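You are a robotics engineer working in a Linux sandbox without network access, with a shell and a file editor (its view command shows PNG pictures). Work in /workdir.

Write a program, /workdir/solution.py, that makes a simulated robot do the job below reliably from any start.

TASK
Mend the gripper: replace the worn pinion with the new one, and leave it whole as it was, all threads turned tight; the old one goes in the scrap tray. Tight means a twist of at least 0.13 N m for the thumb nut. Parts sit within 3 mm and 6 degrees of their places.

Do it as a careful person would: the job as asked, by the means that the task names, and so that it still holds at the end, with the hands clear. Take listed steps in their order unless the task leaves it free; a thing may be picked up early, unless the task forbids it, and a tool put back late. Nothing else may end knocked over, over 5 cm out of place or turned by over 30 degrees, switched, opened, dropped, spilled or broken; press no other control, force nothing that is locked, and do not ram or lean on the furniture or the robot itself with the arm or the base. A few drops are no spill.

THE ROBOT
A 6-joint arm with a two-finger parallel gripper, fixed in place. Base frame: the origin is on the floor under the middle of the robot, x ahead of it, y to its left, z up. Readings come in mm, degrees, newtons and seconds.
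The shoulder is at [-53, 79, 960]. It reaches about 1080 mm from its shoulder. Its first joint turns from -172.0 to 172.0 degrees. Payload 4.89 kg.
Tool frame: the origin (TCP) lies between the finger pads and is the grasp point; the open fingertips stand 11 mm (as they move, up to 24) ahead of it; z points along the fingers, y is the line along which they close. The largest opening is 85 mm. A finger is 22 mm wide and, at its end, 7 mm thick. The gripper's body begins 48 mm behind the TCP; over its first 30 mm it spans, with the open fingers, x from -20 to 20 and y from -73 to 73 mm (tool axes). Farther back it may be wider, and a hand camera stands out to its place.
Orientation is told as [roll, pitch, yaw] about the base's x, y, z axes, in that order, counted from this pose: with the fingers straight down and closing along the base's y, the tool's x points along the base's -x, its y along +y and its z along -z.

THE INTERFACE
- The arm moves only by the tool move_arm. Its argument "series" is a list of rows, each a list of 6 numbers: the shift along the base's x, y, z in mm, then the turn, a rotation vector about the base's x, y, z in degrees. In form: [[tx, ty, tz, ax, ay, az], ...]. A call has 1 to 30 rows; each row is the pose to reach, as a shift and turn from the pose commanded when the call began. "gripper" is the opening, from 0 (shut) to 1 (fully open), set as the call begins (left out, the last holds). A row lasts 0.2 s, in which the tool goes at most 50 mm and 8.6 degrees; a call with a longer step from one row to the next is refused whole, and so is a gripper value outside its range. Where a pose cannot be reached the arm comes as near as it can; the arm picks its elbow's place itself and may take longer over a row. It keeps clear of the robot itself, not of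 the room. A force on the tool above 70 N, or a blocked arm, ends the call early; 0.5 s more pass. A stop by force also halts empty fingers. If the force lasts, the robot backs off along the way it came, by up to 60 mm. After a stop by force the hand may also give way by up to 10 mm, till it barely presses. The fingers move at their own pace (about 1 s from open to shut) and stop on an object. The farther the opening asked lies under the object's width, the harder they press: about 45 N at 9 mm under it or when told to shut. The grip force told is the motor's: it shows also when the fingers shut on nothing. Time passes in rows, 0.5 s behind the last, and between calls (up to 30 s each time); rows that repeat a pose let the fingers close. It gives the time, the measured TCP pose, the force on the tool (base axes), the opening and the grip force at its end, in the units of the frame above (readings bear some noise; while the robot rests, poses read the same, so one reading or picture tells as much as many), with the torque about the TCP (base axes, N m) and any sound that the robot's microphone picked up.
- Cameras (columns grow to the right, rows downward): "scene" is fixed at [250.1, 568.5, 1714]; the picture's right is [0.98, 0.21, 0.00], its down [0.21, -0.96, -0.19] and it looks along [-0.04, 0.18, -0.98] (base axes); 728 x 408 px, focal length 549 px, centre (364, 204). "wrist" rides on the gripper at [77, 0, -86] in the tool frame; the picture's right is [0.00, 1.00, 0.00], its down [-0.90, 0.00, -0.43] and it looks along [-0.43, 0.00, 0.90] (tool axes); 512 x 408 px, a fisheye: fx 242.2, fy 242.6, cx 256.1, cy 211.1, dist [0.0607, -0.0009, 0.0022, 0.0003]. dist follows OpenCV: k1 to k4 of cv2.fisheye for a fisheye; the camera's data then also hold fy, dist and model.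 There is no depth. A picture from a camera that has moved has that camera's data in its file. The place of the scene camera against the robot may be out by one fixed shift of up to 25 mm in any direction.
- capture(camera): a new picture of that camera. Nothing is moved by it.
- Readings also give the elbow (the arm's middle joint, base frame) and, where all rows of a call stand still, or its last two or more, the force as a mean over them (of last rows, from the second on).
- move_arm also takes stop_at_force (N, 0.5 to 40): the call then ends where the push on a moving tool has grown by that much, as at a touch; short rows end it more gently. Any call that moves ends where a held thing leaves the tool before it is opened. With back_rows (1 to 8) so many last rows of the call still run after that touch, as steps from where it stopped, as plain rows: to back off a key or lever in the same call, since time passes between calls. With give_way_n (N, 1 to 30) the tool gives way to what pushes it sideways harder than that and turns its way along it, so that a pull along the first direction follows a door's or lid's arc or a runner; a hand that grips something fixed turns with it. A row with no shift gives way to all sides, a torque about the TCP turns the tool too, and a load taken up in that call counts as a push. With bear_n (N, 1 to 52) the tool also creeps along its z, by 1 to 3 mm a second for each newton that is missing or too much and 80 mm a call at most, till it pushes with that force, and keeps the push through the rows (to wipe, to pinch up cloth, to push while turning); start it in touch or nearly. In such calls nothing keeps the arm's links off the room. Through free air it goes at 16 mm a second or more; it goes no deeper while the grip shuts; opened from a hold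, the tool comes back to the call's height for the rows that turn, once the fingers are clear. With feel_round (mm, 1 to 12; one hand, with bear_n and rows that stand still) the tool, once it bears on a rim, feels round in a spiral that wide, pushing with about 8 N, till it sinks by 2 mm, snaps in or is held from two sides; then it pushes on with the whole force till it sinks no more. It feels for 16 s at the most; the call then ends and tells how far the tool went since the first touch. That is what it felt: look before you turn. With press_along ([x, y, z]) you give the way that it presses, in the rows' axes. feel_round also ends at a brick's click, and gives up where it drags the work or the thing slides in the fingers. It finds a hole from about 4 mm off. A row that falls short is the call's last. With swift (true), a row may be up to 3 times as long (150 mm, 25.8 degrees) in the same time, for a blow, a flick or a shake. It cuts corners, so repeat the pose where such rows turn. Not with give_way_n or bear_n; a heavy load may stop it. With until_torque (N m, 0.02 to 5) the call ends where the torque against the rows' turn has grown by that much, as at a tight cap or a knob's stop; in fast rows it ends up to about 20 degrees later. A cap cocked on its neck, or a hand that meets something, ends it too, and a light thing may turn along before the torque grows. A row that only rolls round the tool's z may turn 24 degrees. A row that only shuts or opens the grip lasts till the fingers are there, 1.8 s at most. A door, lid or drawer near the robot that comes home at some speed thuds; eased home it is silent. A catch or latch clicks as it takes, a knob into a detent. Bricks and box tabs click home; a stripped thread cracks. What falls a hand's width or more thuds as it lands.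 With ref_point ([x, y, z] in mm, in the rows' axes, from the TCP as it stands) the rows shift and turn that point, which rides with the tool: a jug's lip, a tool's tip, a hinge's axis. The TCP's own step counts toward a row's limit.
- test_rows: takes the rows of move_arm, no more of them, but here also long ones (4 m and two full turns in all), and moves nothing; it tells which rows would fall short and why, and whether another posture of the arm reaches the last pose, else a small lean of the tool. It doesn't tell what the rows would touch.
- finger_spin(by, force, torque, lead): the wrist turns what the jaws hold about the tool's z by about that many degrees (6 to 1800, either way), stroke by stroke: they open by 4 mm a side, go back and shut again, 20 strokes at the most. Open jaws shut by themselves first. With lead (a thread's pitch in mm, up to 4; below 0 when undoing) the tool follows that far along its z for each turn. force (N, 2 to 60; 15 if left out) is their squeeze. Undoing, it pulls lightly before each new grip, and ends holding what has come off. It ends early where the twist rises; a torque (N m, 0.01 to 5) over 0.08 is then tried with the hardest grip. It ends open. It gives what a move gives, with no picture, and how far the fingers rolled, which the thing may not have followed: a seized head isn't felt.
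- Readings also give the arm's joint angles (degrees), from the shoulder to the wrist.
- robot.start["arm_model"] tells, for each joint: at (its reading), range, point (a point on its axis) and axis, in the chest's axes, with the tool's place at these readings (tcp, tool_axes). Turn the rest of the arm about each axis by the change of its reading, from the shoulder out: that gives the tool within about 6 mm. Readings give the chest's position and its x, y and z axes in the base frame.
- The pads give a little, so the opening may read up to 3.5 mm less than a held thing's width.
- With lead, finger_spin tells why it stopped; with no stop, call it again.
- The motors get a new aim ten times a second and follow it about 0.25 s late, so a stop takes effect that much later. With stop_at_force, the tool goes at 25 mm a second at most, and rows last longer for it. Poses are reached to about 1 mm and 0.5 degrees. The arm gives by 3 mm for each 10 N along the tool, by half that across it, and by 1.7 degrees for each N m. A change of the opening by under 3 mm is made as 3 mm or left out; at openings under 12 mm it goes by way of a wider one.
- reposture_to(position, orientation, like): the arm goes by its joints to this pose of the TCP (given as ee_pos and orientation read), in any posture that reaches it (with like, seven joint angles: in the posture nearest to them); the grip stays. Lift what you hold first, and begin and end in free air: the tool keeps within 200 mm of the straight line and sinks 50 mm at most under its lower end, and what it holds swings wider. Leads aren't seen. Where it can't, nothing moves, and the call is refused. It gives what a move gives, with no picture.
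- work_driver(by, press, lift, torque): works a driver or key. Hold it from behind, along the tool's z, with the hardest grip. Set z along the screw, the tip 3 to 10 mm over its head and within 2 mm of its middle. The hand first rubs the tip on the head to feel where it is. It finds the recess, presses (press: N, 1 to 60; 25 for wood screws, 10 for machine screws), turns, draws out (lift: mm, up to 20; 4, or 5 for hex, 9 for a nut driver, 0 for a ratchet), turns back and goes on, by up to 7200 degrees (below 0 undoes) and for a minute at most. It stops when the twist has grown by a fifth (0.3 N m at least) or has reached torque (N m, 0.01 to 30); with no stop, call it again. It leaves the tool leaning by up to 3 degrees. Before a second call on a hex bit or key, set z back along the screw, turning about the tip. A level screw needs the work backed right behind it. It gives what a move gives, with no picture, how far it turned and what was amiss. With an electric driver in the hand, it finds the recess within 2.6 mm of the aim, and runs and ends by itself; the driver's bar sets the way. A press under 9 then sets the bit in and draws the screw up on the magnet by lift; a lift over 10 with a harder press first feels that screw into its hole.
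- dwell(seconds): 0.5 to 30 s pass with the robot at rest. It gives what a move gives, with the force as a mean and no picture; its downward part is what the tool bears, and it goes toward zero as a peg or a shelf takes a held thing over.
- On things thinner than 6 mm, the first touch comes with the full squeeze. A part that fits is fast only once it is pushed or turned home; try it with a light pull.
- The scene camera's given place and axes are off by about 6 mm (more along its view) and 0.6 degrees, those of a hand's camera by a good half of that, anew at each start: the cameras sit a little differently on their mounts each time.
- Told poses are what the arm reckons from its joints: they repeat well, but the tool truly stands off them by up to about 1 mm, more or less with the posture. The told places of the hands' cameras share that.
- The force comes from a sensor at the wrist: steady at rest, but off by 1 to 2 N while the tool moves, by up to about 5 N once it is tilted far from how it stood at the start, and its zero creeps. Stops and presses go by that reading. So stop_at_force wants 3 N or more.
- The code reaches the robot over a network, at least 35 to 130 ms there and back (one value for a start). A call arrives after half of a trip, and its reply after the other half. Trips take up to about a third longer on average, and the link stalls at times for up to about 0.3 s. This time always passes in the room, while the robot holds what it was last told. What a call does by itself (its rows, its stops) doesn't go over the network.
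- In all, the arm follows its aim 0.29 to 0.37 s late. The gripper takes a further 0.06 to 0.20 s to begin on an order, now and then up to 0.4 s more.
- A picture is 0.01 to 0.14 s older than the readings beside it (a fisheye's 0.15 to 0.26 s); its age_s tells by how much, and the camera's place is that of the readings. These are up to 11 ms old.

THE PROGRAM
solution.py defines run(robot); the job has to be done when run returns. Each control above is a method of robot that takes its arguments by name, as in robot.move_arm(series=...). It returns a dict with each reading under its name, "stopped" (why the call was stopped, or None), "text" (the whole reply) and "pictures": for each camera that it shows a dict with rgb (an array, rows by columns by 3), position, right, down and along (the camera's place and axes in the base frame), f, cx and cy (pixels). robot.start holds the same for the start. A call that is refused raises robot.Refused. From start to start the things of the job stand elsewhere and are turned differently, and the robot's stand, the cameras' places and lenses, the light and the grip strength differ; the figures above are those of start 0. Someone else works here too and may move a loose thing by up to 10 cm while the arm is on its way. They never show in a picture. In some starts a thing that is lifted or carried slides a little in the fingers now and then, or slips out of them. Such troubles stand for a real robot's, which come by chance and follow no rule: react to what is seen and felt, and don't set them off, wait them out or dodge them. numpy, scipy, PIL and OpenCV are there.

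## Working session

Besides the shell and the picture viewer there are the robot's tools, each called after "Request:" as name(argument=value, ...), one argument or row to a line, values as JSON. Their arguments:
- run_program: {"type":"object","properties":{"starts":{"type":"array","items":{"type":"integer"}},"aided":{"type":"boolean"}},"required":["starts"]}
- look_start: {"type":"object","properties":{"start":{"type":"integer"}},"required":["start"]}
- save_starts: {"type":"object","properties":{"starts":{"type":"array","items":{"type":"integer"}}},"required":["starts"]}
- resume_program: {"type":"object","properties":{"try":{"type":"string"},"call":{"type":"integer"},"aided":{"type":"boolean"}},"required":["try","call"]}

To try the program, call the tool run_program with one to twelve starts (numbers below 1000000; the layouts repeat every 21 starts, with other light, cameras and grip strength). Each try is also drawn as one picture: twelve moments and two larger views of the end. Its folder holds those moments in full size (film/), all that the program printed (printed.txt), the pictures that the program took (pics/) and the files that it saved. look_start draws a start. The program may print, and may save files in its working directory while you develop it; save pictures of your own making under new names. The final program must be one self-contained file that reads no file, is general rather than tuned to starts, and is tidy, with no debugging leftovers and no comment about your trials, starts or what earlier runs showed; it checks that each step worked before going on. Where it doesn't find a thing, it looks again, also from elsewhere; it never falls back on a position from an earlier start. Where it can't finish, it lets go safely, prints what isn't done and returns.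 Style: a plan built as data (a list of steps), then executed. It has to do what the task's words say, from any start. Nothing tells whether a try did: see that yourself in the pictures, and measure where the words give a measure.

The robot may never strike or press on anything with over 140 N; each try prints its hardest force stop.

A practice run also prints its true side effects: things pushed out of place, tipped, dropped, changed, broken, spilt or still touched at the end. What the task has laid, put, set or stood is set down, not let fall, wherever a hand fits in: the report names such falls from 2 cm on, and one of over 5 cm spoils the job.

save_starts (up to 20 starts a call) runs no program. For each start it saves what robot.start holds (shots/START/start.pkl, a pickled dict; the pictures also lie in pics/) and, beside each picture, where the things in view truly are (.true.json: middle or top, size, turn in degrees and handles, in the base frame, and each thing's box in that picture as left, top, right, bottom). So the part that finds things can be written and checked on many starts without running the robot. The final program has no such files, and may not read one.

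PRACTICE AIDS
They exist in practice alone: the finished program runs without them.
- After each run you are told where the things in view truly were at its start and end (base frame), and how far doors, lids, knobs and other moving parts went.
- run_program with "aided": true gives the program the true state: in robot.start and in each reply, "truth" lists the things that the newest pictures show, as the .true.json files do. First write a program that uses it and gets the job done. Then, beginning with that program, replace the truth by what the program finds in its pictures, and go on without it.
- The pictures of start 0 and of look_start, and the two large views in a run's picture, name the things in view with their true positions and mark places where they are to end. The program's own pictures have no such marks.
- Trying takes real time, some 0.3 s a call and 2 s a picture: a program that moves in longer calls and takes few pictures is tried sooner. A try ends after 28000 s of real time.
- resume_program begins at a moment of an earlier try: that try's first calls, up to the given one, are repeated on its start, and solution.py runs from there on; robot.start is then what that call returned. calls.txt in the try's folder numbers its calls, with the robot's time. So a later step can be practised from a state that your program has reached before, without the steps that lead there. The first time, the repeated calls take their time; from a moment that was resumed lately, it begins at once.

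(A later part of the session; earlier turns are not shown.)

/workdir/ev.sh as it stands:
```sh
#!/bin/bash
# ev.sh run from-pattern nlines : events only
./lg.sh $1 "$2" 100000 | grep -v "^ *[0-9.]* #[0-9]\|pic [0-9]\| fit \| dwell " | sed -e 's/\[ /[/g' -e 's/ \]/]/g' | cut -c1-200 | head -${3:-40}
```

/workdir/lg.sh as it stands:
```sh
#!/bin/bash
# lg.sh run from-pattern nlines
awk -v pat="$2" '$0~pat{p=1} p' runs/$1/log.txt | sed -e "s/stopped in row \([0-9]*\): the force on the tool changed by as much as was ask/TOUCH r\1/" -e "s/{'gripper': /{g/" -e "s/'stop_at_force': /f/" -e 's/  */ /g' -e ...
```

```bash
cd /workdir && cat src/f_eyes.py src/e_bench.py
```

```text
# ---------------------------------------------------------------- looking

class Looking:
    """Moves the hand about over the bench and finds things with its camera."""

    BENCH_GUESS = 740.0

    def __init__(self, robot):
        self.robot, self.arm, self.bench = robot, Arm(robot), Bench()
        self.parts = self.bench.parts
        self.mount = inv(self.arm.pose()) @ View(robot.start["pictures"]["wrist"]).camera
        self.held = None
        self.way_out = UP

    @property
    def heading(self):
        return unframe(self.bench.stand)[5]

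    def view(self):
        self.arm.rest()
        picture = self.robot.capture(camera="wrist")["pictures"]["wrist"]
        view = View(picture, self.arm.pose(), self.arm.reply["grip_width"])
        view.camera = view.hand @ self.mount
        if self.held:
            view.blockers.append((self.held.shape, view.hand @ self.held.grip))
        return view

    def bulk(self, aim, opening):
        """Points on the hand, on the wrist and on what is held, at this aim."""
        points = cloud(hand_shape(round(opening)))
        if self.held:
            points = np.vstack([cloud(hand_shape(round(self.held.hold.width))),
                                carry(self.held.grip, cloud(self.held.shape)) - (0, 0, 12)])
        return np.vstack([carry(frame(*aim), points), self.arm.housings(aim)])

    def travel(self, goal, opening=None):
        """Goes up, across at a height that clears everything on the way, and down."""
        arm, terrain = self.arm, Terrain(self.bench, self.held)
        height = max(arm.aim[2], goal[2])
        start, end = raised(arm.aim, height - arm.aim[2]), raised(goal, height - goal[2])
        points = np.vstack([self.bulk(aim, max(arm.opening, opening or 0))
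                            for aim in [start] + between(start, end, 12)])
        lift = max(0.0, 15 - terrain.headroom(points))
        if np.linalg.norm(end[:2] - start[:2]) > 30:
            lift = max(lift, self.bench.top + 72 - points[:, 2].min())
        if opening is not None and height + lift > arm.aim[2] + 5:
            arm.go(raised(start, lift))
        self.way_out = UP
        arm.go(raised(start, lift), raised(end, lift), goal, opening=opening)
        arm.expect_free()

    def look(self, part, point, height, yaw, past=55):
        """Takes a picture from about this high over a point and this far past it, if in reach."""
        arm, terrain = self.arm, Terrain(self.bench, self.held)
        options = []
        for turn, back in product((0, 30, -30, 60, -60, 90, -90, 135, -135, 180), (0, 35, 70)):
            hand = frame(*point, rz=yaw + turn) @ frame(past - back, 0, height)
            aim = arm.leaned(arm.aim_for(hand))
            lift = max(0, 15 - terrain.headroom(self.bulk(aim, 76)))
            eye = carry(frame(*raised(aim, lift)), self.mount[:3, 3])
            hidden = self.bench.hidden(np.add(point, (0, 0, 12)), eye, part)
            if arm.reaches(raised(aim, lift)):
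                options.append((lift + 0.5 * abs(turn) + back + 200 * hidden, raised(aim, lift)))
        if options:
            self.travel(min(options, key=first)[1], None if self.held else 76)
        return self.view()

    def look_from(self, x, y, z, yaw):
        """Takes a picture with the camera at this place in the stand's frame."""
        hand = self.bench.stand @ frame(x, y, z, rz=yaw) @ frame(*-self.mount[:3, 3])
        self.travel(self.arm.aim_for(hand), None if self.held else 85)
        return self.view()

    def stand_in(self, view, near=None):
        """The pose of the whole gripper in a picture, with its y away from the robot, or None."""
        def wanted(point):
            if near is None:
                return 400 < np.linalg.norm((point - self.arm.shoulder)[:2]) < 1050
            return np.linalg.norm(point[:2] - near[:2, 3]) < 160

        height = self.BENCH_GUESS + STAND_HEIGHT if near is None else near[2, 3]
        for z in height + np.array([0, -50, 50]):
            poses = [frame(z=z, rz=yaw) for yaw in range(-90, 90, 12)]
            for cue in (("brass", 22), ("grey", 56)):
                for score, pose in view.search(WHOLE, [cue], poses, wanted)[:1]:
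                    pose, agreement = fit_pose([view], WHOLE, pose, (20, 20, 30, 0, 0, 8),
                                               reaches=(6, 5, 4, 3, 2, 2))
                    if score > 0.45 and agreement > 0.6:
                        away = pose[:3, 1] @ (pose[:3, 3] - self.arm.shoulder) > 0
                        return pose @ frame(rz=0 if away else 180)
        return None

    def discover(self):
        """Finds the gripper roughly: by the scene camera, else by sweeping the hand's camera."""
        arm = self.arm
        for swing in (None, 60, 20, 100, -20, 140):
            guess = None
            if swing is not None:
                post = arm.aim_for(frame(*arm.shoulder, rz=swing) @ frame(540, 0, 150))
                arm.go(raised(arm.aim, max(0, post[2] - arm.aim[2])), post, opening=85)
                guess = self.stand_in(self.view())
            if guess is None:
                guess = self.stand_in(View(self.robot.capture(camera="scene")["pictures"]["scene"]))
            if guess is not None:
                self.bench.set_stand(guess)
                view = self.look_from(0, -150, 335, 90)
                pose = self.stand_in(view, guess)
                if pose is not None:
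                    self.bench.set_stand(pose)
                    return view
        raise GiveUp("the gripper was not found")

    def calibrate(self, views):
        """Fits the gripper's pose and the camera's seat on the hand to pictures from all round."""
        stand, mount = self.bench.stand, self.mount

        def seated(x):
            return frame(x[0], x[1]) @ mount @ frame(0, 0, 0, *x[2:5])

        def arrange(x):
            pose = stand @ frame(*x[5:8], rz=x[8])
            return [(view, view.hand @ seated(x), WHOLE, pose, ()) for view in views]

        agreement, x = max((fit_edges(arrange, (3, 3, 0.5, 0.5, 0.5, 6, 6, 6, 2),
                                      (*range(widest, 3, -2), 3, 2, 2))[::-1]
                            for widest in (10, 14, 22)), key=first)
        if agreement < 0.72:
            raise Setback("the pictures of the gripper don't agree")
        self.mount = seated(x)
        self.bench.set_stand(stand @ frame(*x[5:8], rz=x[8]))

    def touch_top(self, part, margin):
        """Feels with the shut jaws how much higher than expected a mounted part's top is."""
        arm = self.arm
        top = part.shape.corners[:, 2].max()
        aim = arm.aim_for(frame(*part.seat[:3, 3], rz=self.heading) @ frame(z=top + tip_reach(0)))
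        self.travel(raised(aim, 2 * margin + 25), 0)
        arm.settle(raised(aim, 2 * margin + 10))
        if not arm.feel(raised(aim, -margin), 4, gently=2 * margin):
            raise Setback(f"the {part.name} was not felt")
        excess = arm.where()[2] + 0.2 - aim[2]
        arm.go(raised(arm.aim, 60))
        return excess

    def survey(self):
        """Finds the gripper, the tray and the new pinion, and maps the bench round them."""
        bench, cover = self.bench, self.parts["cover"]
        views = [self.discover()]
        views += [self.look_from(*place) for place in (
            (-220, -150, 305, 90), (200, -150, 305, 90), (40, -10, 220, 180), (0, -50, 220, 90),
            (-40, -10, 220, 0), (0, 15, 220, -45))]
        self.calibrate(views)
        error = frame(z=self.touch_top(cover, 18))
        self.mount = error @ self.mount
        bench.set_stand(error @ bench.stand)
        for view in views:
            view.camera = view.hand @ self.mount
        bench.chart(views)
        for name in ("tray", "new pinion"):
            part = self.parts[name]
            part.pose = bench.stand
            if not any(self.spot(part, view, 520) for view in views):
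                self.find(part)
        bench.chart(views)
        cover.kept = next(bench.parking(cover, cover.pose), None)

    def refine(self, part, views, pose):
        """The pose of a part that rests on something level, from its edges."""
        upright = tilt_of(pose) < 5
        turn = 0 if upright and part.kind.period < 90 else 8
        pose, agreement = fit_pose(views, part.shape, pose, (3, 3, 0, 0, 0, turn),
                                   self.bench.others(part), (4, 3, 2, 2))
        if upright and part.toothed:
            pose = pose @ frame(rz=tooth_phase(views[-1], pose))
        return pose, agreement

    def sightings(self, part, view, centre, radius, floor, fallen):
        """(score, pose) of what looks like the part on a floor within a radius, the best first."""
        bench = self.bench

        def wanted(point):
            return (np.linalg.norm(point[:2] - centre[:2]) < radius
                    and np.linalg.norm((point - self.arm.shoulder)[:2]) < 1000
                    and bench.under(bench.board, point)
                    and (part.name == "tray" or bench.under(bench.clutter, point) < 130))

        poses = [frame(z=floor) @ pose for tilt in (part.kind.tilts if fallen else [(0, 0)])
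                 for pose in stances(part.kind, tilt)]
        return view.search(part.shape, part.kind.cues, poses, wanted, bench.others(part))

    def spot(self, part, view, radius):
        """Searches one picture for a part that stands upright within a radius of its last place."""
        bench = self.bench
        found = self.sightings(part, view, part.pose[:3, 3], radius, bench.top, False)
        if part.fell or not found or found[0][0] < part.kind.likeness:
            return False
        pose = found[0][1]
        middle = carry(pose, part.shape.middle)
        rise = 0 if part.name == "tray" else bench.floor_at(middle) - bench.top
        pose = frame(*view.on_level(view.pixels(middle), middle[2] + rise) - middle) @ pose
        part.pose, part.state = self.refine(part, [view], pose)[0], "loose"
        return True

    def judge(self, part, views, near):
        """The merit and the pose that best explain pictures of a fallen part near a point."""
        bench, shape = self.bench, part.shape
        album = Album(views, shape, bench.others(part), bench.top)
        middle = album.centre(part.kind.cues, near)
        match = album.matcher(middle, 0.25 * np.ptp(shape.corners, axis=0).max() + 6, 16)

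        def placed(stance):
            floor = max(bench.top, middle[2] - carry(stance, shape.middle)[2])
            return match(frame(*middle[:2], floor) @ stance)

        def best(tilts):
            return [max(map(placed, stances(part.kind, tilt)), key=first) for tilt in tilts]

        resting, leaning = best(part.kind.tilts), best(leanings(part.kind))
        verdicts = []
        for _, pose in resting:
            pose = album.polish(pose, [(0, 0, 1)])
            rise = bench.floor_at(middle) - carry(pose, shape.corners)[:, 2].min()
            perched = rise < -8
            verdicts += [album.merit(frame(z=z) @ pose, (2, 2, 2 * perched, 0, 0, 5))
                         for z in ((0, -4, 4) if perched else (rise,))]
        for _, pose in sorted(resting + leaning, key=first, reverse=True)[:6]:
            merit, pose = album.merit(album.polish(pose, np.eye(3)), (2, 2, 2, 4, 4, 4))
            verdicts.append((merit - 0.12, pose))
        return max(verdicts, key=first)

    def examine(self, part, pose):
        """Looks closely from three sides at what may be a fallen part, and notes how it lies."""
        part.state = "lost"
        for _ in range(2):
            middle = carry(pose, part.shape.middle)
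            floor = carry(pose, part.shape.corners)[:, 2].min()
            views = [self.look(part, (*middle[:2], floor), 105, self.heading + turn, 0)
                     for turn in (90, -30, 210)]
            merit, pose = self.judge(part, views, middle)
            off_aim = np.linalg.norm(carry(pose, part.shape.middle) - middle) > 45
            if not off_aim or merit < 0.75 * part.kind.merit:
                break
        if merit < part.kind.merit:
            return False
        part.pose, part.state = pose, "loose"
        part.fell = not part.upright or part.bottom > self.bench.top + 8
        if not part.fell:
            part.pose = self.refine(part, views, pose)[0]
        return True

    def hunt(self, part, view, radius, examined):
        """Searches a picture for a part that lies anyhow, on the bench or on the gripper."""
        bench = self.bench
        found = (self.sightings(part, view, part.pose[:3, 3], radius, bench.top, True)
                 + self.sightings(part, view, bench.stand[:3, 3], 100, bench.top + 95, True))
        for score, pose in sorted(found, key=first, reverse=True)[:2]:
            if score > 0.7 * part.kind.likeness and all(apart(pose, p) > 25 for p in examined):
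                examined.append(pose)
                if self.examine(part, pose):
                    return True
        return False

    def in_seat(self, part, heights=(0,)):
        """Looks for a part in or over its seat from opposite sides, which cancels camera errors."""
        views = []
        for turn in (180, 0):
            hand = part.seat @ frame(z=part.kind.grasp + 52, rz=turn)
            self.travel(self.arm.aim_for(hand), part.kind.width + 25)
            views.append(self.view())
        self.review(views[-1])
        agreement, pose = max((fit_pose(views, part.shape, frame(z=z) @ part.seat,
                                        (1, 1, 0, 0, 0, 0), (), (3, 2, 2))[::-1] for z in heights),
                              key=first)
        if agreement < 0.6 or apart(pose, part.seat) > 3:
            return False
        part.pose = pose
        return True

    def search(self, part):
        """Looks for a part round its last place, then all over the bench, at last in any stance."""
        part.state = "lost"
        place, examined, heading = (*part.pose[:2, 3], self.bench.top), [], self.heading
        pin_bare = not any(p.toothed and p.state == "mounted" for p in self.parts.values())

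        def views():
            for height, yaw in ((170, self.arm.aim[5]), (230, heading + 90), (200, heading)):
                yield self.look(part, place, height, yaw), 260
            for post in ((-220, -150, 305, 90), (0, -230, 260, 90), (220, -150, 305, 90),
                         (160, 20, 240, 150), (0, 60, 260, -50), (-160, 20, 240, 30)):
                yield self.look_from(*post), 800

        if (part.fell and part.toothed and pin_bare and apart(part.pose, part.seat) < 25
                and not part.misses and self.in_seat(part, range(0, 15, 2))):
            part.state = "loose"
            return True
        on_top = [self.bench.stand @ frame(x, 0, COVER_TOP) for x in (-50, 50)]
        return (not part.fell and any(self.spot(part, *view) for view in views())
                or any(self.hunt(part, *view, examined) for view in views())
                or any(self.examine(part, pose) for pose in on_top))

    def find(self, part):
        if not self.search(part):
            raise GiveUp(f"the {part.name} was not found")

    def still_there(self, part, view):
        """Checks a loose part against a picture, and updates the pose of one that stands."""
        score, pose = view.likeness(part.shape, part.pose, view.labels(self.bench.others(part)), 6)
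        if part.fell:
            there = (score > 0.7 * part.kind.likeness or part.bottom > self.bench.top + 40
                     or self.bench.sheltered(part))
        else:
            pose, agreement = self.refine(part, [view], pose)
            there = agreement > (0.4 if score > part.kind.likeness else 0.75)
            part.pose = pose if there else part.pose
        part.state = "loose" if there else "lost"
        return there

    def locate(self, part):
        """Makes sure where a part that is off the gripper now is."""
        if part.state != "loose" or not self.still_there(
                part, self.look(part, (*part.pose[:2, 3], part.bottom), 170, self.arm.aim[5])):
            self.find(part)

    def review(self, view):
        """Notices loose parts that are no longer where they were. Tells whether there were any."""
        moved = False
        for part in self.parts.values():
            if part.state == "loose" and not part.fell and view.inside(
                    view.pixels(carry(part.pose, part.shape.corners)), 4).all():
                others = self.bench.others(part)
                in_sight = view.clear(others)[view.paint(part.shape, part.pose) > 0].mean() > 0.8
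                score, _ = view.likeness(part.shape, part.pose, view.labels(others), 4)
                if (in_sight and score < part.kind.likeness - 0.13
                        and self.refine(part, [view], part.pose)[1] < 0.62):
                    moved, part.state = True, "lost"
                    self.spot(part, view, 150)
        return moved

    def find_strays(self):
        """Looks for every part that has left its place, so that the hand can keep clear of it."""
        for part in self.parts.values():
            if part.state == "lost" and not self.search(part):
                part.state = "missing"


# ---------------------------------------------------------------- the bench

class Part:
    """One thing and what is known of it."""

    def __init__(self, name):
        self.name = name
        self.kind = KINDS[name.removeprefix("left ").removeprefix("right ")]
        self.shape, self.toothed = self.kind.shape, self.kind.period == TOOTH_PITCH
        self.state = "lost"      # or missing, mounted, held, loose
        self.pose = None         # where it is, or last was
        self.seat = None         # where it belongs in the gripper
        self.grip = None         # its pose in the hand
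        self.hold = None         # how it was last gripped
        self.kept = None         # a place on the bench that is kept free for it
        self.fell = False        # it may lie anyhow
        self.laid = False        # it was set down by the hand where it is
        self.turns = THREAD      # by how many turns a nut is on its thread
        self.misses = []         # poses of the hand from which it could not be gripped

    @property
    def upright(self):
        return tilt_of(self.pose) < 5

    @property
    def bottom(self):
        return carry(self.pose, self.shape.corners)[:, 2].min()


class Bench:
    """Where the gripper's stand and the parts are, and a map of the rest of the bench."""

    CELL = 2.0
    CELLS = 600

    def __init__(self):
        self.parts = {name: Part(name) for name in SEATS}
        self.stand = None
        self.bare = np.zeros((self.CELLS, self.CELLS), bool)
        self.board = ~self.bare
        self.clutter = np.zeros(self.bare.shape, np.float32)

    @property
    def top(self):
        return self.stand[2, 3] - STAND_HEIGHT

    def set_stand(self, pose):
        self.stand = pose
        for name, part in self.parts.items():
            part.seat = pose @ SEATS[name]
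            if name not in ("new pinion", "tray"):
                part.state, part.pose = "mounted", part.seat

    def things(self, skip=None):
        """(shape, pose) of the stand and of every part that is known to stand somewhere."""
        return [(GEARBOX, self.stand)] + [
            (part.shape, part.pose) for part in self.parts.values()
            if part is not skip and part.state in ("mounted", "loose")]

    def others(self, part):
        """The things to tell a part from. A cover that fell may lie over the gearbox."""
        things = self.things(part)
        return [(STAND, self.stand), *things[1:]] if part.name == "cover" and part.fell else things

    def cells(self, points):
        """The map's columns and rows under these points."""
        flat = carry(inv(self.stand), points)[..., :2] / self.CELL + self.CELLS / 2
        return np.round(flat).astype(np.int32).clip(0, self.CELLS - 1)

    def under(self, chart, points):
        cells = self.cells(points)
        return chart[cells[..., 1], cells[..., 0]]

    def chart(self, views):
        """Maps the bare wood and, with a generous height, whatever else isn't a known thing."""
        steps = (np.arange(self.CELLS) - self.CELLS / 2) * self.CELL
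        x, y = np.meshgrid(steps, steps)
        points = carry(self.stand, np.dstack([x, y, np.full(x.shape, -STAND_HEIGHT)]))
        wood, foreign = np.zeros((2, *x.shape), bool)
        for view in views:
            seen = view.sample(view.clear(self.things()), points)
            colours = np.array(COLOURS)[view.sample(view.colours, points)]
            wood |= seen & (colours == "wood")
            foreign |= seen & (colours != "wood") & (colours != "brown")
        patches, _ = ndimage.label(ndimage.binary_opening(wood, iterations=2))
        wood = patches == np.bincount(patches[patches > 0]).argmax()
        for shape, pose in self.things()[1:]:
            wood |= self.footprint(shape.corners, pose, 20) & ~foreign
        board = np.zeros(x.shape, np.uint8)
        cv2.fillConvexPoly(board, cv2.convexHull(np.argwhere(wood)[:, ::-1].astype(np.int32)), 1)
        foreign = ndimage.binary_opening(foreign & ~wood & ((board > 0) | (y > 0)), iterations=7)
        depth = ndimage.distance_transform_edt(foreign) * self.CELL
        self.bare, self.board = wood, board > 0
        self.clutter = (foreign * np.minimum(90 + 2 * depth, 300)).astype(np.float32)

    def footprint(self, corners, pose, margin=0):
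        patch = np.zeros(self.bare.shape, np.uint8)
        outline = cv2.convexHull(self.cells(carry(pose, corners)))
        cv2.fillConvexPoly(patch, outline, 1)
        cv2.polylines(patch, [outline], True, 1, max(1, int(2 * margin / self.CELL)))
        return patch > 0

    def heights(self, skip=None, under=np.inf):
        """How high things stand over the bench in each cell, but for those that hang over a level.

        While a part that fell is lost, it is reckoned to stand anywhere on the gripper.
        """
        heights, things = self.clutter.copy(), self.things(skip)
        for part in self.parts.values():
            if part.fell and part.state == "lost":
                top = KNOB_TOP + part.shape.corners[:, 2].max()
                things.append((Shape(Solid(prism(slab(200, 72), 0, top))), self.stand))
        for shape, pose in things:
            for solid in shape.solids:
                levels = carry(pose, solid.corners)[:, 2] - self.top
                if levels.min() < under:
                    patch = self.footprint(solid.corners, pose)
                    heights[patch] = np.maximum(heights[patch], levels.max())
        return heights

    def sheltered(self, part):
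        """Whether a part lies under the gripper's body, wholly or in part."""
        x, y, z = carry(inv(self.stand) @ part.pose, cloud(part.shape)).T
        return np.any((np.abs(x) < 95) & (np.abs(y) < 31) & (z < HEADWAY - STAND_HEIGHT - 10))

    def hidden(self, point, eye, skip=None):
        return any(shape.hides(carry(inv(pose), [point]), carry(inv(pose), eye), 0)[0]
                   for shape, pose in self.things(skip))

    def in_tray(self, point):
        tray = self.parts["tray"]
        return tray.state == "loose" and np.all(np.abs(carry(inv(tray.pose), point)[:2]) < (56, 46))

    def floor_at(self, point):
        """The height of what a small thing at this point lies on: bench, tray or base plate."""
        if self.in_tray(point):
            return self.top + TRAY_FLOOR
        if np.all(np.abs(carry(inv(self.stand), point)[:2]) < (60, 50)):
            return self.top + 6
        return self.top

    def parking(self, part, pose):
        """Free places for a part that is turned as in this pose: near it, with room all round."""
        heights = self.heights(part)
        for other in self.parts.values():
            if other is not part and other.state == "mounted" and other.kept is not None:
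                heights[self.footprint(other.shape.corners, other.kept)] = KNOB_TOP
        rooms = [ndimage.distance_transform_edt(free) * self.CELL
                 for free in (self.bare, heights == 0, heights < 50)]
        wishes = (65, 65 if part.kind is KINDS["finger"] else 40, 70)
        spots = carry(self.stand, [(x, y, -STAND_HEIGHT) for x in range(-400, 401, 20)
                                   for y in range(-220, 101, 15)])
        places = []
        for turn in (0, 45, -45, 90, -90, 135, -135, 180):
            stance = part.shape.rest(frame(rz=turn) @ pose)
            points = spots[:, None] + carry(stance, cloud(part.shape)[::7])
            gaps = np.array([self.under(room, points).min(1) for room in rooms]).T
            costs = (np.linalg.norm(spots[:, :2] - pose[:2, 3], axis=1)
                     + 6 * np.maximum(wishes - gaps, 0).sum(1) + abs(turn) + 60 * (turn % 90 > 0))
            places += [(costs[k], spots[k], stance) for k in np.flatnonzero(gaps.min(1) > 15)]
        places.sort(key=lambda place: place[0])
        return (frame(*spot) @ stance for _, spot, stance in places[:1200])


class Terrain:
    """Tells how near points come to the things that stand higher than a ground level."""

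    GROWTHS = (0, 4, 8, 14, 22)

    def __init__(self, bench, skip=None, ground=0.0, under=np.inf):
        self.bench, self.ground = bench, ground
        heights = (bench.heights(skip, under) + bench.top).astype(np.float32)
        heights[heights < ground + 2] = 0
        self.grown = [cv2.dilate(heights, cv2.getStructuringElement(
            cv2.MORPH_ELLIPSE, (int(2 * growth / bench.CELL) + 1,) * 2)) for growth in self.GROWTHS]

    def clearance(self, points):
        columns, rows = self.bench.cells(points).T
        return min(self.GROWTHS[-1], *(
            max(inner, (points[:, 2] - grown[rows, columns]).min(initial=np.inf))
            for inner, grown in zip((-100, *self.GROWTHS), self.grown)))

    def headroom(self, points):
        return (points[..., 2] - self.bench.under(self.grown[3], points)).min()
```

```bash
cd /workdir && cat src/d_arm.py src/b_models.py; cat tmp/inj.py
```

```text
# ---------------------------------------------------------------- the arm
# An aim is the six numbers of frame() for the hand; its last, the yaw, may pass a half turn.

class Setback(Exception):
    """Something went wrong that another attempt may put right."""


class Slipped(Setback):
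    """The held part has left the jaws."""


class GiveUp(Exception):
    """The job can't be carried on."""


UP = np.array([0.0, 0.0, 1.0, 0.0, 0.0, 0.0])


def raised(aim, height):
    return aim + height * UP


def rolled(aim, angle):
    return np.add(aim, (0, 0, 0, 0, 0, angle))


def between(start, end, step=40.0, turn=7.5, roll=20.0):
    """Aims from just after start to end, spaced so that each is one row."""
    change = np.subtract(end, start)
    tilt = np.linalg.norm(change[3:5])
    only_rolls = tilt < 1e-6 and np.abs(change[:3]).max() < 2
    turning = (tilt + abs(change[5])) / (roll if only_rolls else turn)
    count = int(max(1, np.ceil(max(np.linalg.norm(change[:3]) / step, turning) - 1e-6)))
    return [start + change * (k + 1) / count for k in range(count)]


class Arm:
    """Motion in absolute aims, on top of the robot's relative rows."""

    STRETCH = 812.0   # from the shoulder to the wrist, with the elbow still bent
    ROLL = 168.0      # of the last joint, either way
    BEND = 48.0       # of the hand towards the forearm's side, with room for the open jaws
    HOUSING = np.vstack([level(disc(55, 10), 0), level(disc(40, 8), -40), [(0, 0, -57)]])

    def __init__(self, robot):
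        self.robot, self.reply = robot, robot.start
        chest = np.array(self.reply["chest axes"]).T
        self.shoulder = self.reply["chest position"] + chest @ self.reply["arm_model"]["point"][0]
        self.aim = self.where()
        self.opening = 85.0
        self.holding = False
        self.bumps = 0

    def wrist(self, aim):
        """The middles of the three wrist joints, the last first, and the first joint's swing."""
        pose = frame(*aim)
        last = carry(pose, (0, 0, 242))
        x, y, _ = last - self.shoulder
        swing = np.arctan2(y, x) - np.arcsin(134 / max(np.hypot(x, y), 134))
        across = np.array([-np.sin(swing), np.cos(swing), 0.0])
        link = np.cross(across, pose[:3, 2])
        middle = last - 100 * link / np.linalg.norm(link)
        return np.array([last, middle, middle - 134 * across]), np.degrees(swing)

    def housings(self, aim):
        """Points on the undersides of the wrist joints' housings."""
        return (self.wrist(aim)[0][:, None] + self.HOUSING).reshape(-1, 3)

    def posture(self, aim):
        """How far the arm is stretched, how its last joint is rolled and how its first is swung."""
        joints, swing = self.wrist(aim)
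        x, y, _ = rot([*aim[3:5], 0.0]).T @ (joints[0] - joints[1])
        roll = swing + wrap(np.degrees(np.arctan2(y, x)) - swing) - aim[5]
        return np.linalg.norm(joints[2] - self.shoulder), roll, swing

    def aim_for(self, pose):
        """The aim for a pose of the hand, with the yaw that keeps the last joint in its range."""
        aim = unframe(pose)
        roll = self.posture(aim)[1]
        return rolled(aim, roll - wrap(roll))

    def reaches(self, aim):
        stretch, roll, swing = self.posture(aim)
        bend = (frame(rz=-swing) @ frame(*aim))[1, 2]
        return stretch <= self.STRETCH and abs(roll) <= self.ROLL and bend <= sine(self.BEND)

    def leaned(self, aim):
        """The aim with the fingers leaned outwards just enough for the arm to get there."""
        aim = np.array(aim, float)
        swing = np.radians(self.posture(aim)[2])
        for _ in range(160):
            if self.posture(aim)[0] <= self.STRETCH:
                break
            aim[3:5] += 0.5 * np.sin(swing), -0.5 * np.cos(swing)
        return aim

    def pose(self):
        pose = frame(*self.reply["ee_pos"])
        pose[:3, :3] = Rotation.from_euler("xyz", self.reply["orientation"], True).as_matrix()
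        return pose

    def where(self):
        return self.aim_for(self.pose())

    def heard(self, sound):
        return sound in str(self.reply.get("heard", ""))

    def take(self, reply):
        """Notes a reply, and sees to it that what was held is still there."""
        self.reply = reply
        if self.holding and ("left the tool" in str(reply["stopped"]) or reply["grip_width"] < 6):
            self.holding, self.aim = False, self.where()
            raise Slipped("it slipped out of the jaws")

    def follow(self, aims, opening=None, **options):
        """Runs through the aims, one a row. Tells whether it got to the last."""
        if opening is not None:
            self.opening, self.holding, options["gripper"] = opening, False, opening / 85
        for done in range(0, len(aims), 30):
            start, batch = frame(*self.aim), aims[done:done + 30]
            rows = [[*(aim - self.aim)[:3], *rotvec(frame(*aim) @ inv(start))] for aim in batch]
            self.take(self.robot.move_arm(series=np.array(rows).tolist(), **options))
            options.pop("gripper", None)
            if self.reply["stopped"] or "out of reach" in self.reply["text"]:
                self.aim = self.where()
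                return False
            self.aim = np.array(batch[-1])
        return True

    def go(self, *stops, opening=None, step=40.0):
        """Moves through free air, leaning where the arm's reach asks for it."""
        aims = [self.aim]
        for start, stop in zip((self.aim, *stops), stops):
            for aim in between(start, stop, step):
                aims += between(aims[-1], self.leaned(aim), 1.2 * step, 8.3)
        if not self.follow(aims[1:], opening):
            self.bumps += 1
            raise (Setback if self.bumps < 4 else GiveUp)("the arm was stopped on its way")

    def settle(self, aim, opening=None):
        """Goes to an aim in free air and takes out a miss that is more than the arm's scatter."""
        aim = self.leaned(aim)
        for _ in range(3):
            self.go(aim, opening=opening)
            miss, opening = self.where() - aim, None
            far = np.abs(miss) > (0.9, 0.9, 0.9, 0.38, 0.38, 0.6)
            self.aim = aim + miss * np.where(far, 0.85, (0.3, 0.3, 0.3, 0, 0, 0))
            if not far.any():
                break

    def feel(self, aim, force, gently=6.0):
        """Moves towards an aim, slowly over its last stretch. Tells whether it touched."""
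        way = aim - self.aim
        near = aim - way * min(1.0, gently / max(np.linalg.norm(way[:3]), 1e-6))
        aims = between(self.aim, near, 4.8) + between(near, aim, 1.2)
        return not self.follow(aims, stop_at_force=force)

    def reach_in(self, aim, offset, opening):
        """Brings the open jaws to an aim from a little way off, feeling for anything in the way."""
        self.settle(aim + offset, opening)
        self.expect_free()
        if self.feel(aim, 7, gently=2) and np.linalg.norm((self.where() - aim)[:3]) > 2:
            raise Setback("the hand met something on its way in")

    def expect_free(self):
        if np.linalg.norm(self.reply["force"]) > 14:
            raise Setback("the hand touches something")

    def feel_round(self):
        """Bears down lightly and feels round for the place where the held part sinks."""
        self.follow([self.aim] * 2, bear_n=8, feel_round=2)
        self.aim = self.where()

    def rest(self):
        """Stands still for a moment; gives the push on the hand upwards and the torque about z."""
        self.take(self.robot.dwell(seconds=0.5))
        return np.array([self.reply["force"][2], self.reply["moment"][2]])

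    def tug(self, height):
        """Pulls lightly upwards, and tells whether the gripped part held on."""
        self.aim = start = self.where()
        before = self.rest()[0]
        self.follow(between(start, raised(start, height), 1.2))
        pull, rise = before - self.rest()[0], self.where()[2] - start[2]
        held_on = pull > 2 and rise < height - 1
        if held_on:
            self.follow([start])
        return held_on

    def set_jaws(self, opening):
        self.follow([self.aim], opening)
        return self.reply["grip_width"]

    def grip(self, width, less=4.0):
        """Shuts the jaws on something that should be this wide, or a little less."""
        found = self.set_jaws(0)
        if not width - less <= found <= width + 4:
            raise Setback(f"the jaws shut to {found:.0f} mm, not to about {width:.0f} mm")
        self.holding = True


# ---------------------------------------------------------------- the parts
# Each has its origin in the middle of its underside. The stand's origin is the gearbox floor.

STAND_HEIGHT = 75.0
COVER_TOP = 28.0
KNOB_TOP = 41.0
STUD_X = 78.0
POST_X = 40.0
THREAD = 6.0         # the turns that a nut makes on its stud, and the mm that it goes
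HEADWAY = 53.0       # under the ends of the gripper's body
TEETH = 14
TOOTH_PITCH = 360 / TEETH
TOOTH_HEIGHT = 10.0
TRAY_FLOOR = 4.0


def mark(outline, z, weight=1.0):
    return Solid(prism(outline, z, z + 0.05), "dark", weight)


def bore(length, weight):
    return [mark(disc(3.05, 12), z, weight) for z in (-0.05, length)]


def pinion_shape(colour):
    return Shape(Solid(prism(disc(14.5), 0, TOOTH_HEIGHT), colour, 0),
                 Solid(prism(disc(8), TOOTH_HEIGHT, 23), colour),
                 Solid(prism(disc(11.3), -0.02, 0), colour), *bore(23, 3))


NUT = Shape(Solid(prism(disc(7, 16), 0, 4), "brass"), Solid(prism(disc(10.9), 4, 15), "brass"),
            *bore(15, 2))
NEW_PINION = pinion_shape("grey")
WORN_PINION = pinion_shape("brown")
FINGER = Shape(Solid([*prism(slab(20, 21.7), 0, 25), *level(slab(7.5, 18, x=6.25), 66)]),
               Solid(prism(slab(2, 17, x=11), 38.3, 65.2), "orange"))
COVER = Shape(Solid(prism(slab(184, 56, 7.5), 0, COVER_TOP), "grey"),
              *[mark(slab(38, 13.6, x=x), COVER_TOP) for x in (-POST_X, POST_X)],
              *[mark(disc(3.5, 12) + (x, 0), COVER_TOP) for x in (-STUD_X, STUD_X)],
              Solid(prism(slab(25.7, 25.7, 2.5), COVER_TOP, KNOB_TOP - 0.3)))
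STAND = Shape(Solid(prism(slab(120, 100), -STAND_HEIGHT, -69), "blue"),
              Solid(prism(disc(28, 12), -69, -22)),
              Solid(prism(slab(184, 56), -22, 0)))
GEARBOX = Shape(*STAND.solids, Solid(prism(slab(184, 56), 0, 0.1), "grey"),
                Solid(prism(slab(130, 50), 0, 11), "grey"),
                *[Solid(prism(slab(20, 30, x=x), 11, 24), "grey") for x in (-POST_X, POST_X)],
                *[Solid(prism(slab(12, 12, x=x), 24, 40), "grey") for x in (-POST_X, POST_X)],
                *[Solid(prism(slab(6, 6, x=x), 0, 37), "grey") for x in (-STUD_X, STUD_X)])
WHOLE = Shape(*STAND.at(frame(), 0), *COVER.solids,
              *NUT.at(frame(-STUD_X, 0, COVER_TOP)), *NUT.at(frame(STUD_X, 0, COVER_TOP)),
              *FINGER.at(frame(-POST_X, 0, COVER_TOP), 0.3),
              *FINGER.at(frame(POST_X, 0, COVER_TOP, rz=180), 0.3))
TRAY = Shape(Solid(prism(slab(120, 100, 6), 0, TRAY_FLOOR), "red", 0),
             *[Solid(prism(slab(4, 100, x=x), 0, 25), "red") for x in (-58, 58)],
             *[Solid(prism(slab(120, 4) + (0, y), 0, 25), "red") for y in (-48, 48)])


def tip_reach(opening):
    """How far the fingertips stand ahead of the TCP."""
    return np.sqrt(57.15 ** 2 - (opening / 2 - 5) ** 2) - 33.0


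@lru_cache(maxsize=None)
def hand_shape(opening, with_camera=True):
    """The gripper in the hand's frame: origin at the TCP, z up its fingers, y across its jaws."""
    tip, gap = -tip_reach(opening), opening / 2

    def link(half_width, side, *outline):
        return Solid([(x, side * y, z) for x in (-half_width, half_width) for y, z in outline])

    solids = [piece for side in (-1, 1) for piece in (
        link(11, side, (gap, tip), (gap + 7, tip), (gap + 13, tip + 38), (gap, tip + 38)),
        link(14, side, (gap + 1, tip + 38), (gap + 16, tip + 37), (gap + 33, tip + 52),
             (gap + 33, tip + 64), (gap + 1, tip + 58)),
        link(20, side, (gap + 1, tip + 48), (gap + 15, tip + 48), (73, 65), (73, 90), (5, 90)))]
    solids.append(Solid(prism(disc(39, 12), 64, 110)))
    if with_camera:
        solids.append(Solid([(x, y, z) for y in (-25, 25)
                             for x, z in ((-50, 68), (-97, 82), (-105, 115), (-50, 115))]))
    return Shape(*solids)


@lru_cache(maxsize=None)
def cloud(shape):
    """Points all over a shape, for telling how near it comes to other things."""
    points = []
    for solid in shape.solids:
        axes = [np.arange(low + 1, high, 7.0)
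                for low, high in zip(solid.corners.min(0), solid.corners.max(0))]
        grid = lattice(*axes).reshape(-1, 3)
        depth = (solid.offsets - grid @ solid.normals.T).min(1, initial=np.inf)
        points += [solid.corners, solid.edges[::3, 0], grid[(depth > 0) & (depth < 7)]]
    return np.vstack(points)


class Kind(NamedTuple):
    shape: Shape
    cues: tuple          # (colour, width) of the blobs that give it away
    period: float        # the turn after which it is the same again
    likeness: float = 0.48   # the least score in a picture with which it counts as found
    merit: float = 0.95      # the same for close pictures, with the agreement of the edges added
    width: float = 0     # between the jaws, when it stands
    grasp: float = 0     # height of the TCP over its underside
    turns: tuple = ()    # the hand's possible turns against it, the best first
    entry: float = 0     # height over its seat at which it is free of its mount
    tilts: tuple = ()    # the tilts (rx, ry) at which it can stand or lie
    waist: float = 0     # where along its axis it is gripped when it lies
    girth: float = 0     # its width there
    rights: float = 0    # the tilt from which it safely settles upright


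PINION = dict(period=TOOTH_PITCH, width=15.5, grasp=36, turns=tuple(np.arange(TEETH) * TOOTH_PITCH),
              entry=24, tilts=((0, 0), (0, 90), (0, 125), (0, 180)),
              waist=8.5, girth=28, rights=40)
KINDS = {
    "finger": Kind(FINGER, (("dark", 24),), 360, width=22, grasp=29, turns=(180, 0), entry=12,
                   tilts=((0, 0), (0, -107), (0, -90), (0, 87), (92, 0), (-92, 0)),
                   waist=14, girth=21, rights=10),
    "nut": Kind(NUT, (("brass", 22),), 1, width=21, grasp=26, turns=tuple(range(0, 360, 15)),
                entry=9, tilts=((0, 0), (0, 45), (0, 90), (0, 180)),
                waist=10.5, girth=21, rights=22),
    "cover": Kind(COVER, (("grey", 56), ("dark", 26)), 180, merit=1.3, width=26, grasp=53,
                  turns=(0, 180), entry=40, tilts=((0, 0), (90, 0)), waist=41, girth=26, rights=24),
    "worn pinion": Kind(WORN_PINION, (("brown", 28),), likeness=0.37, merit=0.85, **PINION),
    "new pinion": Kind(NEW_PINION, (("grey", 30),), **PINION),
    "tray": Kind(TRAY, (("red", 100),), 180),
}
SEATS = {
    "left finger": frame(-POST_X, 0, COVER_TOP),
    "right finger": frame(POST_X, 0, COVER_TOP, rz=180),
    "left nut": frame(-STUD_X, 0, COVER_TOP),
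    "right nut": frame(STUD_X, 0, COVER_TOP),
    "cover": frame(),
    "worn pinion": frame(),
    "new pinion": frame(),
    "tray": frame(),
}


@lru_cache(maxsize=None)
def stances(kind, tilt):
    """The poses, for all yaws, in which a part with this tilt touches a floor at the origin."""
    period = kind.period if tilt in ((0, 0), (0, 180)) else 360
    return [kind.shape.rest(frame(rz=yaw) @ frame(0, 0, 0, *tilt))
            for yaw in np.arange(0, period, 12 if kind.period > 90 else 30)]


def leanings(kind):
    """Tilts at which a part may lean on something."""
    sides = ((0, 1), (1, 0), (0, -1), (-1, 0))[:max(1, int(kind.period / 90))]
    return [(angle * x, angle * y) for angle in (28, 62, 140) for x, y in sides]

# ---- injected drops
import random as _rnd
_P=float('__P__'); _WHO='__WHO__'.split(',')
_ga=_Spy.__getattr__
def _ga2(s,name):
    call=_ga(s,name)
    if name!='move_arm': return call
    def mv(**kw):
        j=s.job; rows=np.array(kw['series'])
        if 'rng' not in s.__dict__: s.rng=_rnd.Random(str(s.start['ee_pos'])+str(s.start['pictures']['wrist']['position'])+'__SEED__'); s.drops={}
        if j.held and j.arm.holding and set(kw)=={'series'} and len(rows)>=4 and np.abs(rows[:,:3]).max()>14 and any(w in j.held.name for w in _WHO) and s.drops.get(s.step,0)<int('__N__'):
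            loc=carry(inv(j.bench.stand),rows[:,:3]+j.arm.aim[:3]); near=(np.abs(loc[:,0])<135)&(np.abs(loc[:,1])<75)
            w=np.where(near,2.5,1.)*np.maximum(np.linalg.norm(np.diff(np.vstack([[0,0,0],rows[:,:3]]),axis=0),axis=1),6)
            if s.rng.random()<_P*w.sum()/600:
                k=min(max(1,s.rng.choices(range(len(rows)),w)[0]),len(rows)-1); s.drops[s.step]=s.drops.get(s.step,0)+1
                call(series=rows[:k].tolist())
                b=rows[k-1]; f=s.rng.choice([0,.3,.6,1]); rest=[[*(r[:2]-b[:2])*f,max(0,r[2]-b[2]),*rotvec(rot(r[3:])@rot(b[3:]).T)] for r in rows[k:k+2]]
                r=call(series=np.array(rest).tolist(),gripper=min(1,(s.last['grip_width']+16)/85))
                s.log('  ## INJECTED DROP',j.held.name,r['ee_pos'],carry(inv(j.bench.stand),r['ee_pos']).round())
                call(series=[[0,0,35,0,0,0],[0,0,60,0,0,0]]); return call(series=[[0.]*6],gripper=0.)
        return call(**kw)
    return mv
_Spy.__getattr__=_ga2
```

```bash
cd /workdir && ./ev.sh 033_start127 "STEP..'put_in', 'new" 40; ls runs | tail -15
```

```text
 611.7 == STEP ('put_in' 'new pinion')
 617.7 > still_there True new pinion loose [25.83 794.99 739.72 0. 0. -11.2] err [0.83 -1.01 0.22] dyaw 0.1 true [25. 796. 751.] y143.0 t0 est t0
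 619.3 hold lean 0 cost 0 w 16 at [-184. -75. -63.]
 623.9 !! seize new pinion Setback('the jaws shut to 0 mm not to about 16 mm')
 623.9 PRINT put_in new pinion: the jaws shut to 0 mm not to about 16 mm; trying again
 629.8 > still_there False new pinion lost [25.83 794.99 739.72 0. 0. -11.2] err [-91.17 -36.01 0.22] dyaw 2.1 true [117. 831. 751.] y141.0 t0 est t0
 629.8 > spot True new pinion loose [118.31 830.72 739.72 0. 0. -9.54] err [1.31 -0.28 0.22] dyaw 3.8 true [117. 831. 751.] y141.0 t0 est t0
 638.1 > still_there True new pinion loose [117.22 830.83 739.72 0. 0. -13.24] err [0.22 -0.17 0.22] dyaw 0.0 true [117. 831. 751.] y141.0 t0 est t0
 646.5 > still_there True new pinion loose [117.34 830.52 739.72 0. 0. -9.83] err [0.34 -0.48 0.22] dyaw 3.5 true [117. 831. 751.] y141.0 t0 est t0
 654.8 > still_there True new pinion loose [117.27 830.63 739.72 0. 0. -12.91] err [0.27 -0.37 0.22] dyaw 0.4 true [117. 831. 751.] y141.0 t0 est t0
 663.2 > still_there True new pinion loose [117.29 830.57 739.72 0. 0. -8.06] err [0.29 -0.43 0.22] dyaw 5.2 true [117. 831. 751.] y141.0 t0 est t0
 671.3 > still_there True new pinion loose [117.05 830.56 739.72 0. 0. -13.56] err [0.05 -0.44 0.22] dyaw -0.3 true [117. 831. 751.] y141.0 t0 est t0
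 671.3 PRINT put_in new pinion: it would not stay put to be picked up; trying again
 682.6 > still_there True new pinion loose [117.36 830.93 739.72 0. 0. -8.78] err [0.36 -0.07 0.22] dyaw 4.5 true [117. 831. 751.] y141.0 t0 est t0
 690.8 > still_there True new pinion loose [117.24 830.79 739.72 0. 0. -13.39] err [0.24 -0.21 0.22] dyaw -0.1 true [117. 831. 751.] y141.0 t0 est t0
 698.8 > still_there True new pinion loose [117.36 830.96 739.72 0. 0. -10.13] err [0.36 -0.04 0.22] dyaw 3.2 true [117. 831. 751.] y141.0 t0 est t0
 706.8 > still_there True new pinion loose [116.93 830.82 739.72 0. 0. -12.81] err [-0.07 -0.18 0.22] dyaw 0.5 true [117. 831. 751.] y141.0 t0 est t0
 715.1 > still_there True new pinion loose [117.19 830.7 739.72 0. 0. -9.82] err [0.19 -0.3 0.22] dyaw 3.5 true [117. 831. 751.] y141.0 t0 est t0
 723.4 > still_there True new pinion loose [117.13 830.75 739.72 0. 0. -13.3] err [0.13 -0.25 0.22] dyaw -0.0 true [117. 831. 751.] y141.0 t0 est t0
 723.4 PRINT put_in new pinion: it would not stay put to be picked up; trying again
 734.0 > still_there True new pinion loose [117.23 830.54 739.72 0. 0. -8.06] err [0.23 -0.46 0.22] dyaw 5.2 true [117. 831. 751.] y141.0 t0 est t0
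 742.1 > still_there True new pinion loose [117.2 830.74 739.72 0. 0. -13.96] err [0.2 -0.26 0.22] dyaw -0.7 true [117. 831. 751.] y141.0 t0 est t0
 750.9 > still_there True new pinion loose [117.37 830.46 739.72 0. 0. -8.51] err [0.37 -0.54 0.22] dyaw 4.8 true [117. 831. 751.] y141.0 t0 est t0
 759.8 > still_there True new pinion loose [117.5 830.62 739.72 0. 0. -13.22] err [0.5 -0.38 0.22] dyaw 0.1 true [117. 831. 751.] y141.0 t0 est t0
 767.7 > still_there True new pinion loose [117.19 830.82 739.72 0. 0. -8.68] err [0.19 -0.18 0.22] dyaw 4.6 true [117. 831. 751.] y141.0 t0 est t0
 776.1 > still_there True new pinion loose [117.09 830.58 739.72 0. 0. -13.33] err [0.09 -0.42 0.22] dyaw -0.0 true [117. 831. 751.] y141.0 t0 est t0
 776.1 PRINT put_in new pinion: it would not stay put to be picked up; trying again
 787.0 > still_there True new pinion loose [117.4 830.54 739.72 0. 0. -8.97] err [0.4 -0.46 0.22] dyaw 4.3 true [117. 831. 751.] y141.0 t0 est t0
 795.1 > still_there True new pinion loose [117.29 830.72 739.72 0. 0. -12.84] err [0.29 -0.28 0.22] dyaw 0.5 true [117. 831. 751.] y141.0 t0 est t0
 803.1 > still_there True new pinion loose [117.34 830.58 739.72 0. 0. -8.48] err [0.34 -0.42 0.22] dyaw 4.8 true [117. 831. 751.] y141.0 t0 est t0
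 811.5 > still_there True new pinion loose [117.01 830.33 739.72 0. 0. -13.14] err [0.01 -0.67 0.22] dyaw 0.1 true [117. 831. 751.] y141.0 t0 est t0
 813.9 hold lean 40 cost 65 w 16 under at [-93. -39. -63.]
 824.5 > seize new pinion held [12.04 0.01 -37.93 -0. -40.17 -180.] err [-0.68 0.18 -0.67] dyaw -2.0 true [74. 841. 804.] y143.0 t0 est t0
 827.7 > inspect new pinion held [12.05 0.03 -38.22 -0. -40.26 -180.] err [0.32 -0.26 -0.89] dyaw -2.0 true [10. 785. 786.] y143.0 t0 est t0
 833.7 > let_go new pinion loose [10.16 785.17 739.33 0.09 0.04 -13.24] err [0.17 0.16 -0.17] dyaw -1.9 true [10. 785. 751.] y143.0 t0 est t0
 835.9 > still_there True new pinion loose [9.91 784.96 739.33 0.09 0.04 -10.87] err [-0.08 -0.05 -0.17] dyaw 0.4 true [10. 785. 751.] y143.0 t0 est t0
 845.2 > still_there True new pinion loose [10.41 784.45 739.33 0.09 0.04 -11.14] err [0.42 -0.57 -0.17] dyaw 0.1 true [10. 785. 751.] y143.0 t0 est t0
 846.7 hold lean 0 cost 0 w 16 at [-200. -85. -64.]
 854.5 > seize new pinion held [0.71 0.08 -35.66 0. -0.14 0.] err [1. -0.34 -0.46] dyaw -0.8 true [10. 784. 781.] y144.0 t0 est t0
 857.5 ## INJECTED DROP new pinion [143.7 841.2 917.4] [-66. -29. 103.]
032_start124
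032_start125
032_start126
033_start127
033_start128
033_start129
033_start130
033_start131
033_start132
033_start133
033_start134
033_start135
033_start143
033_start146
033_start60
```

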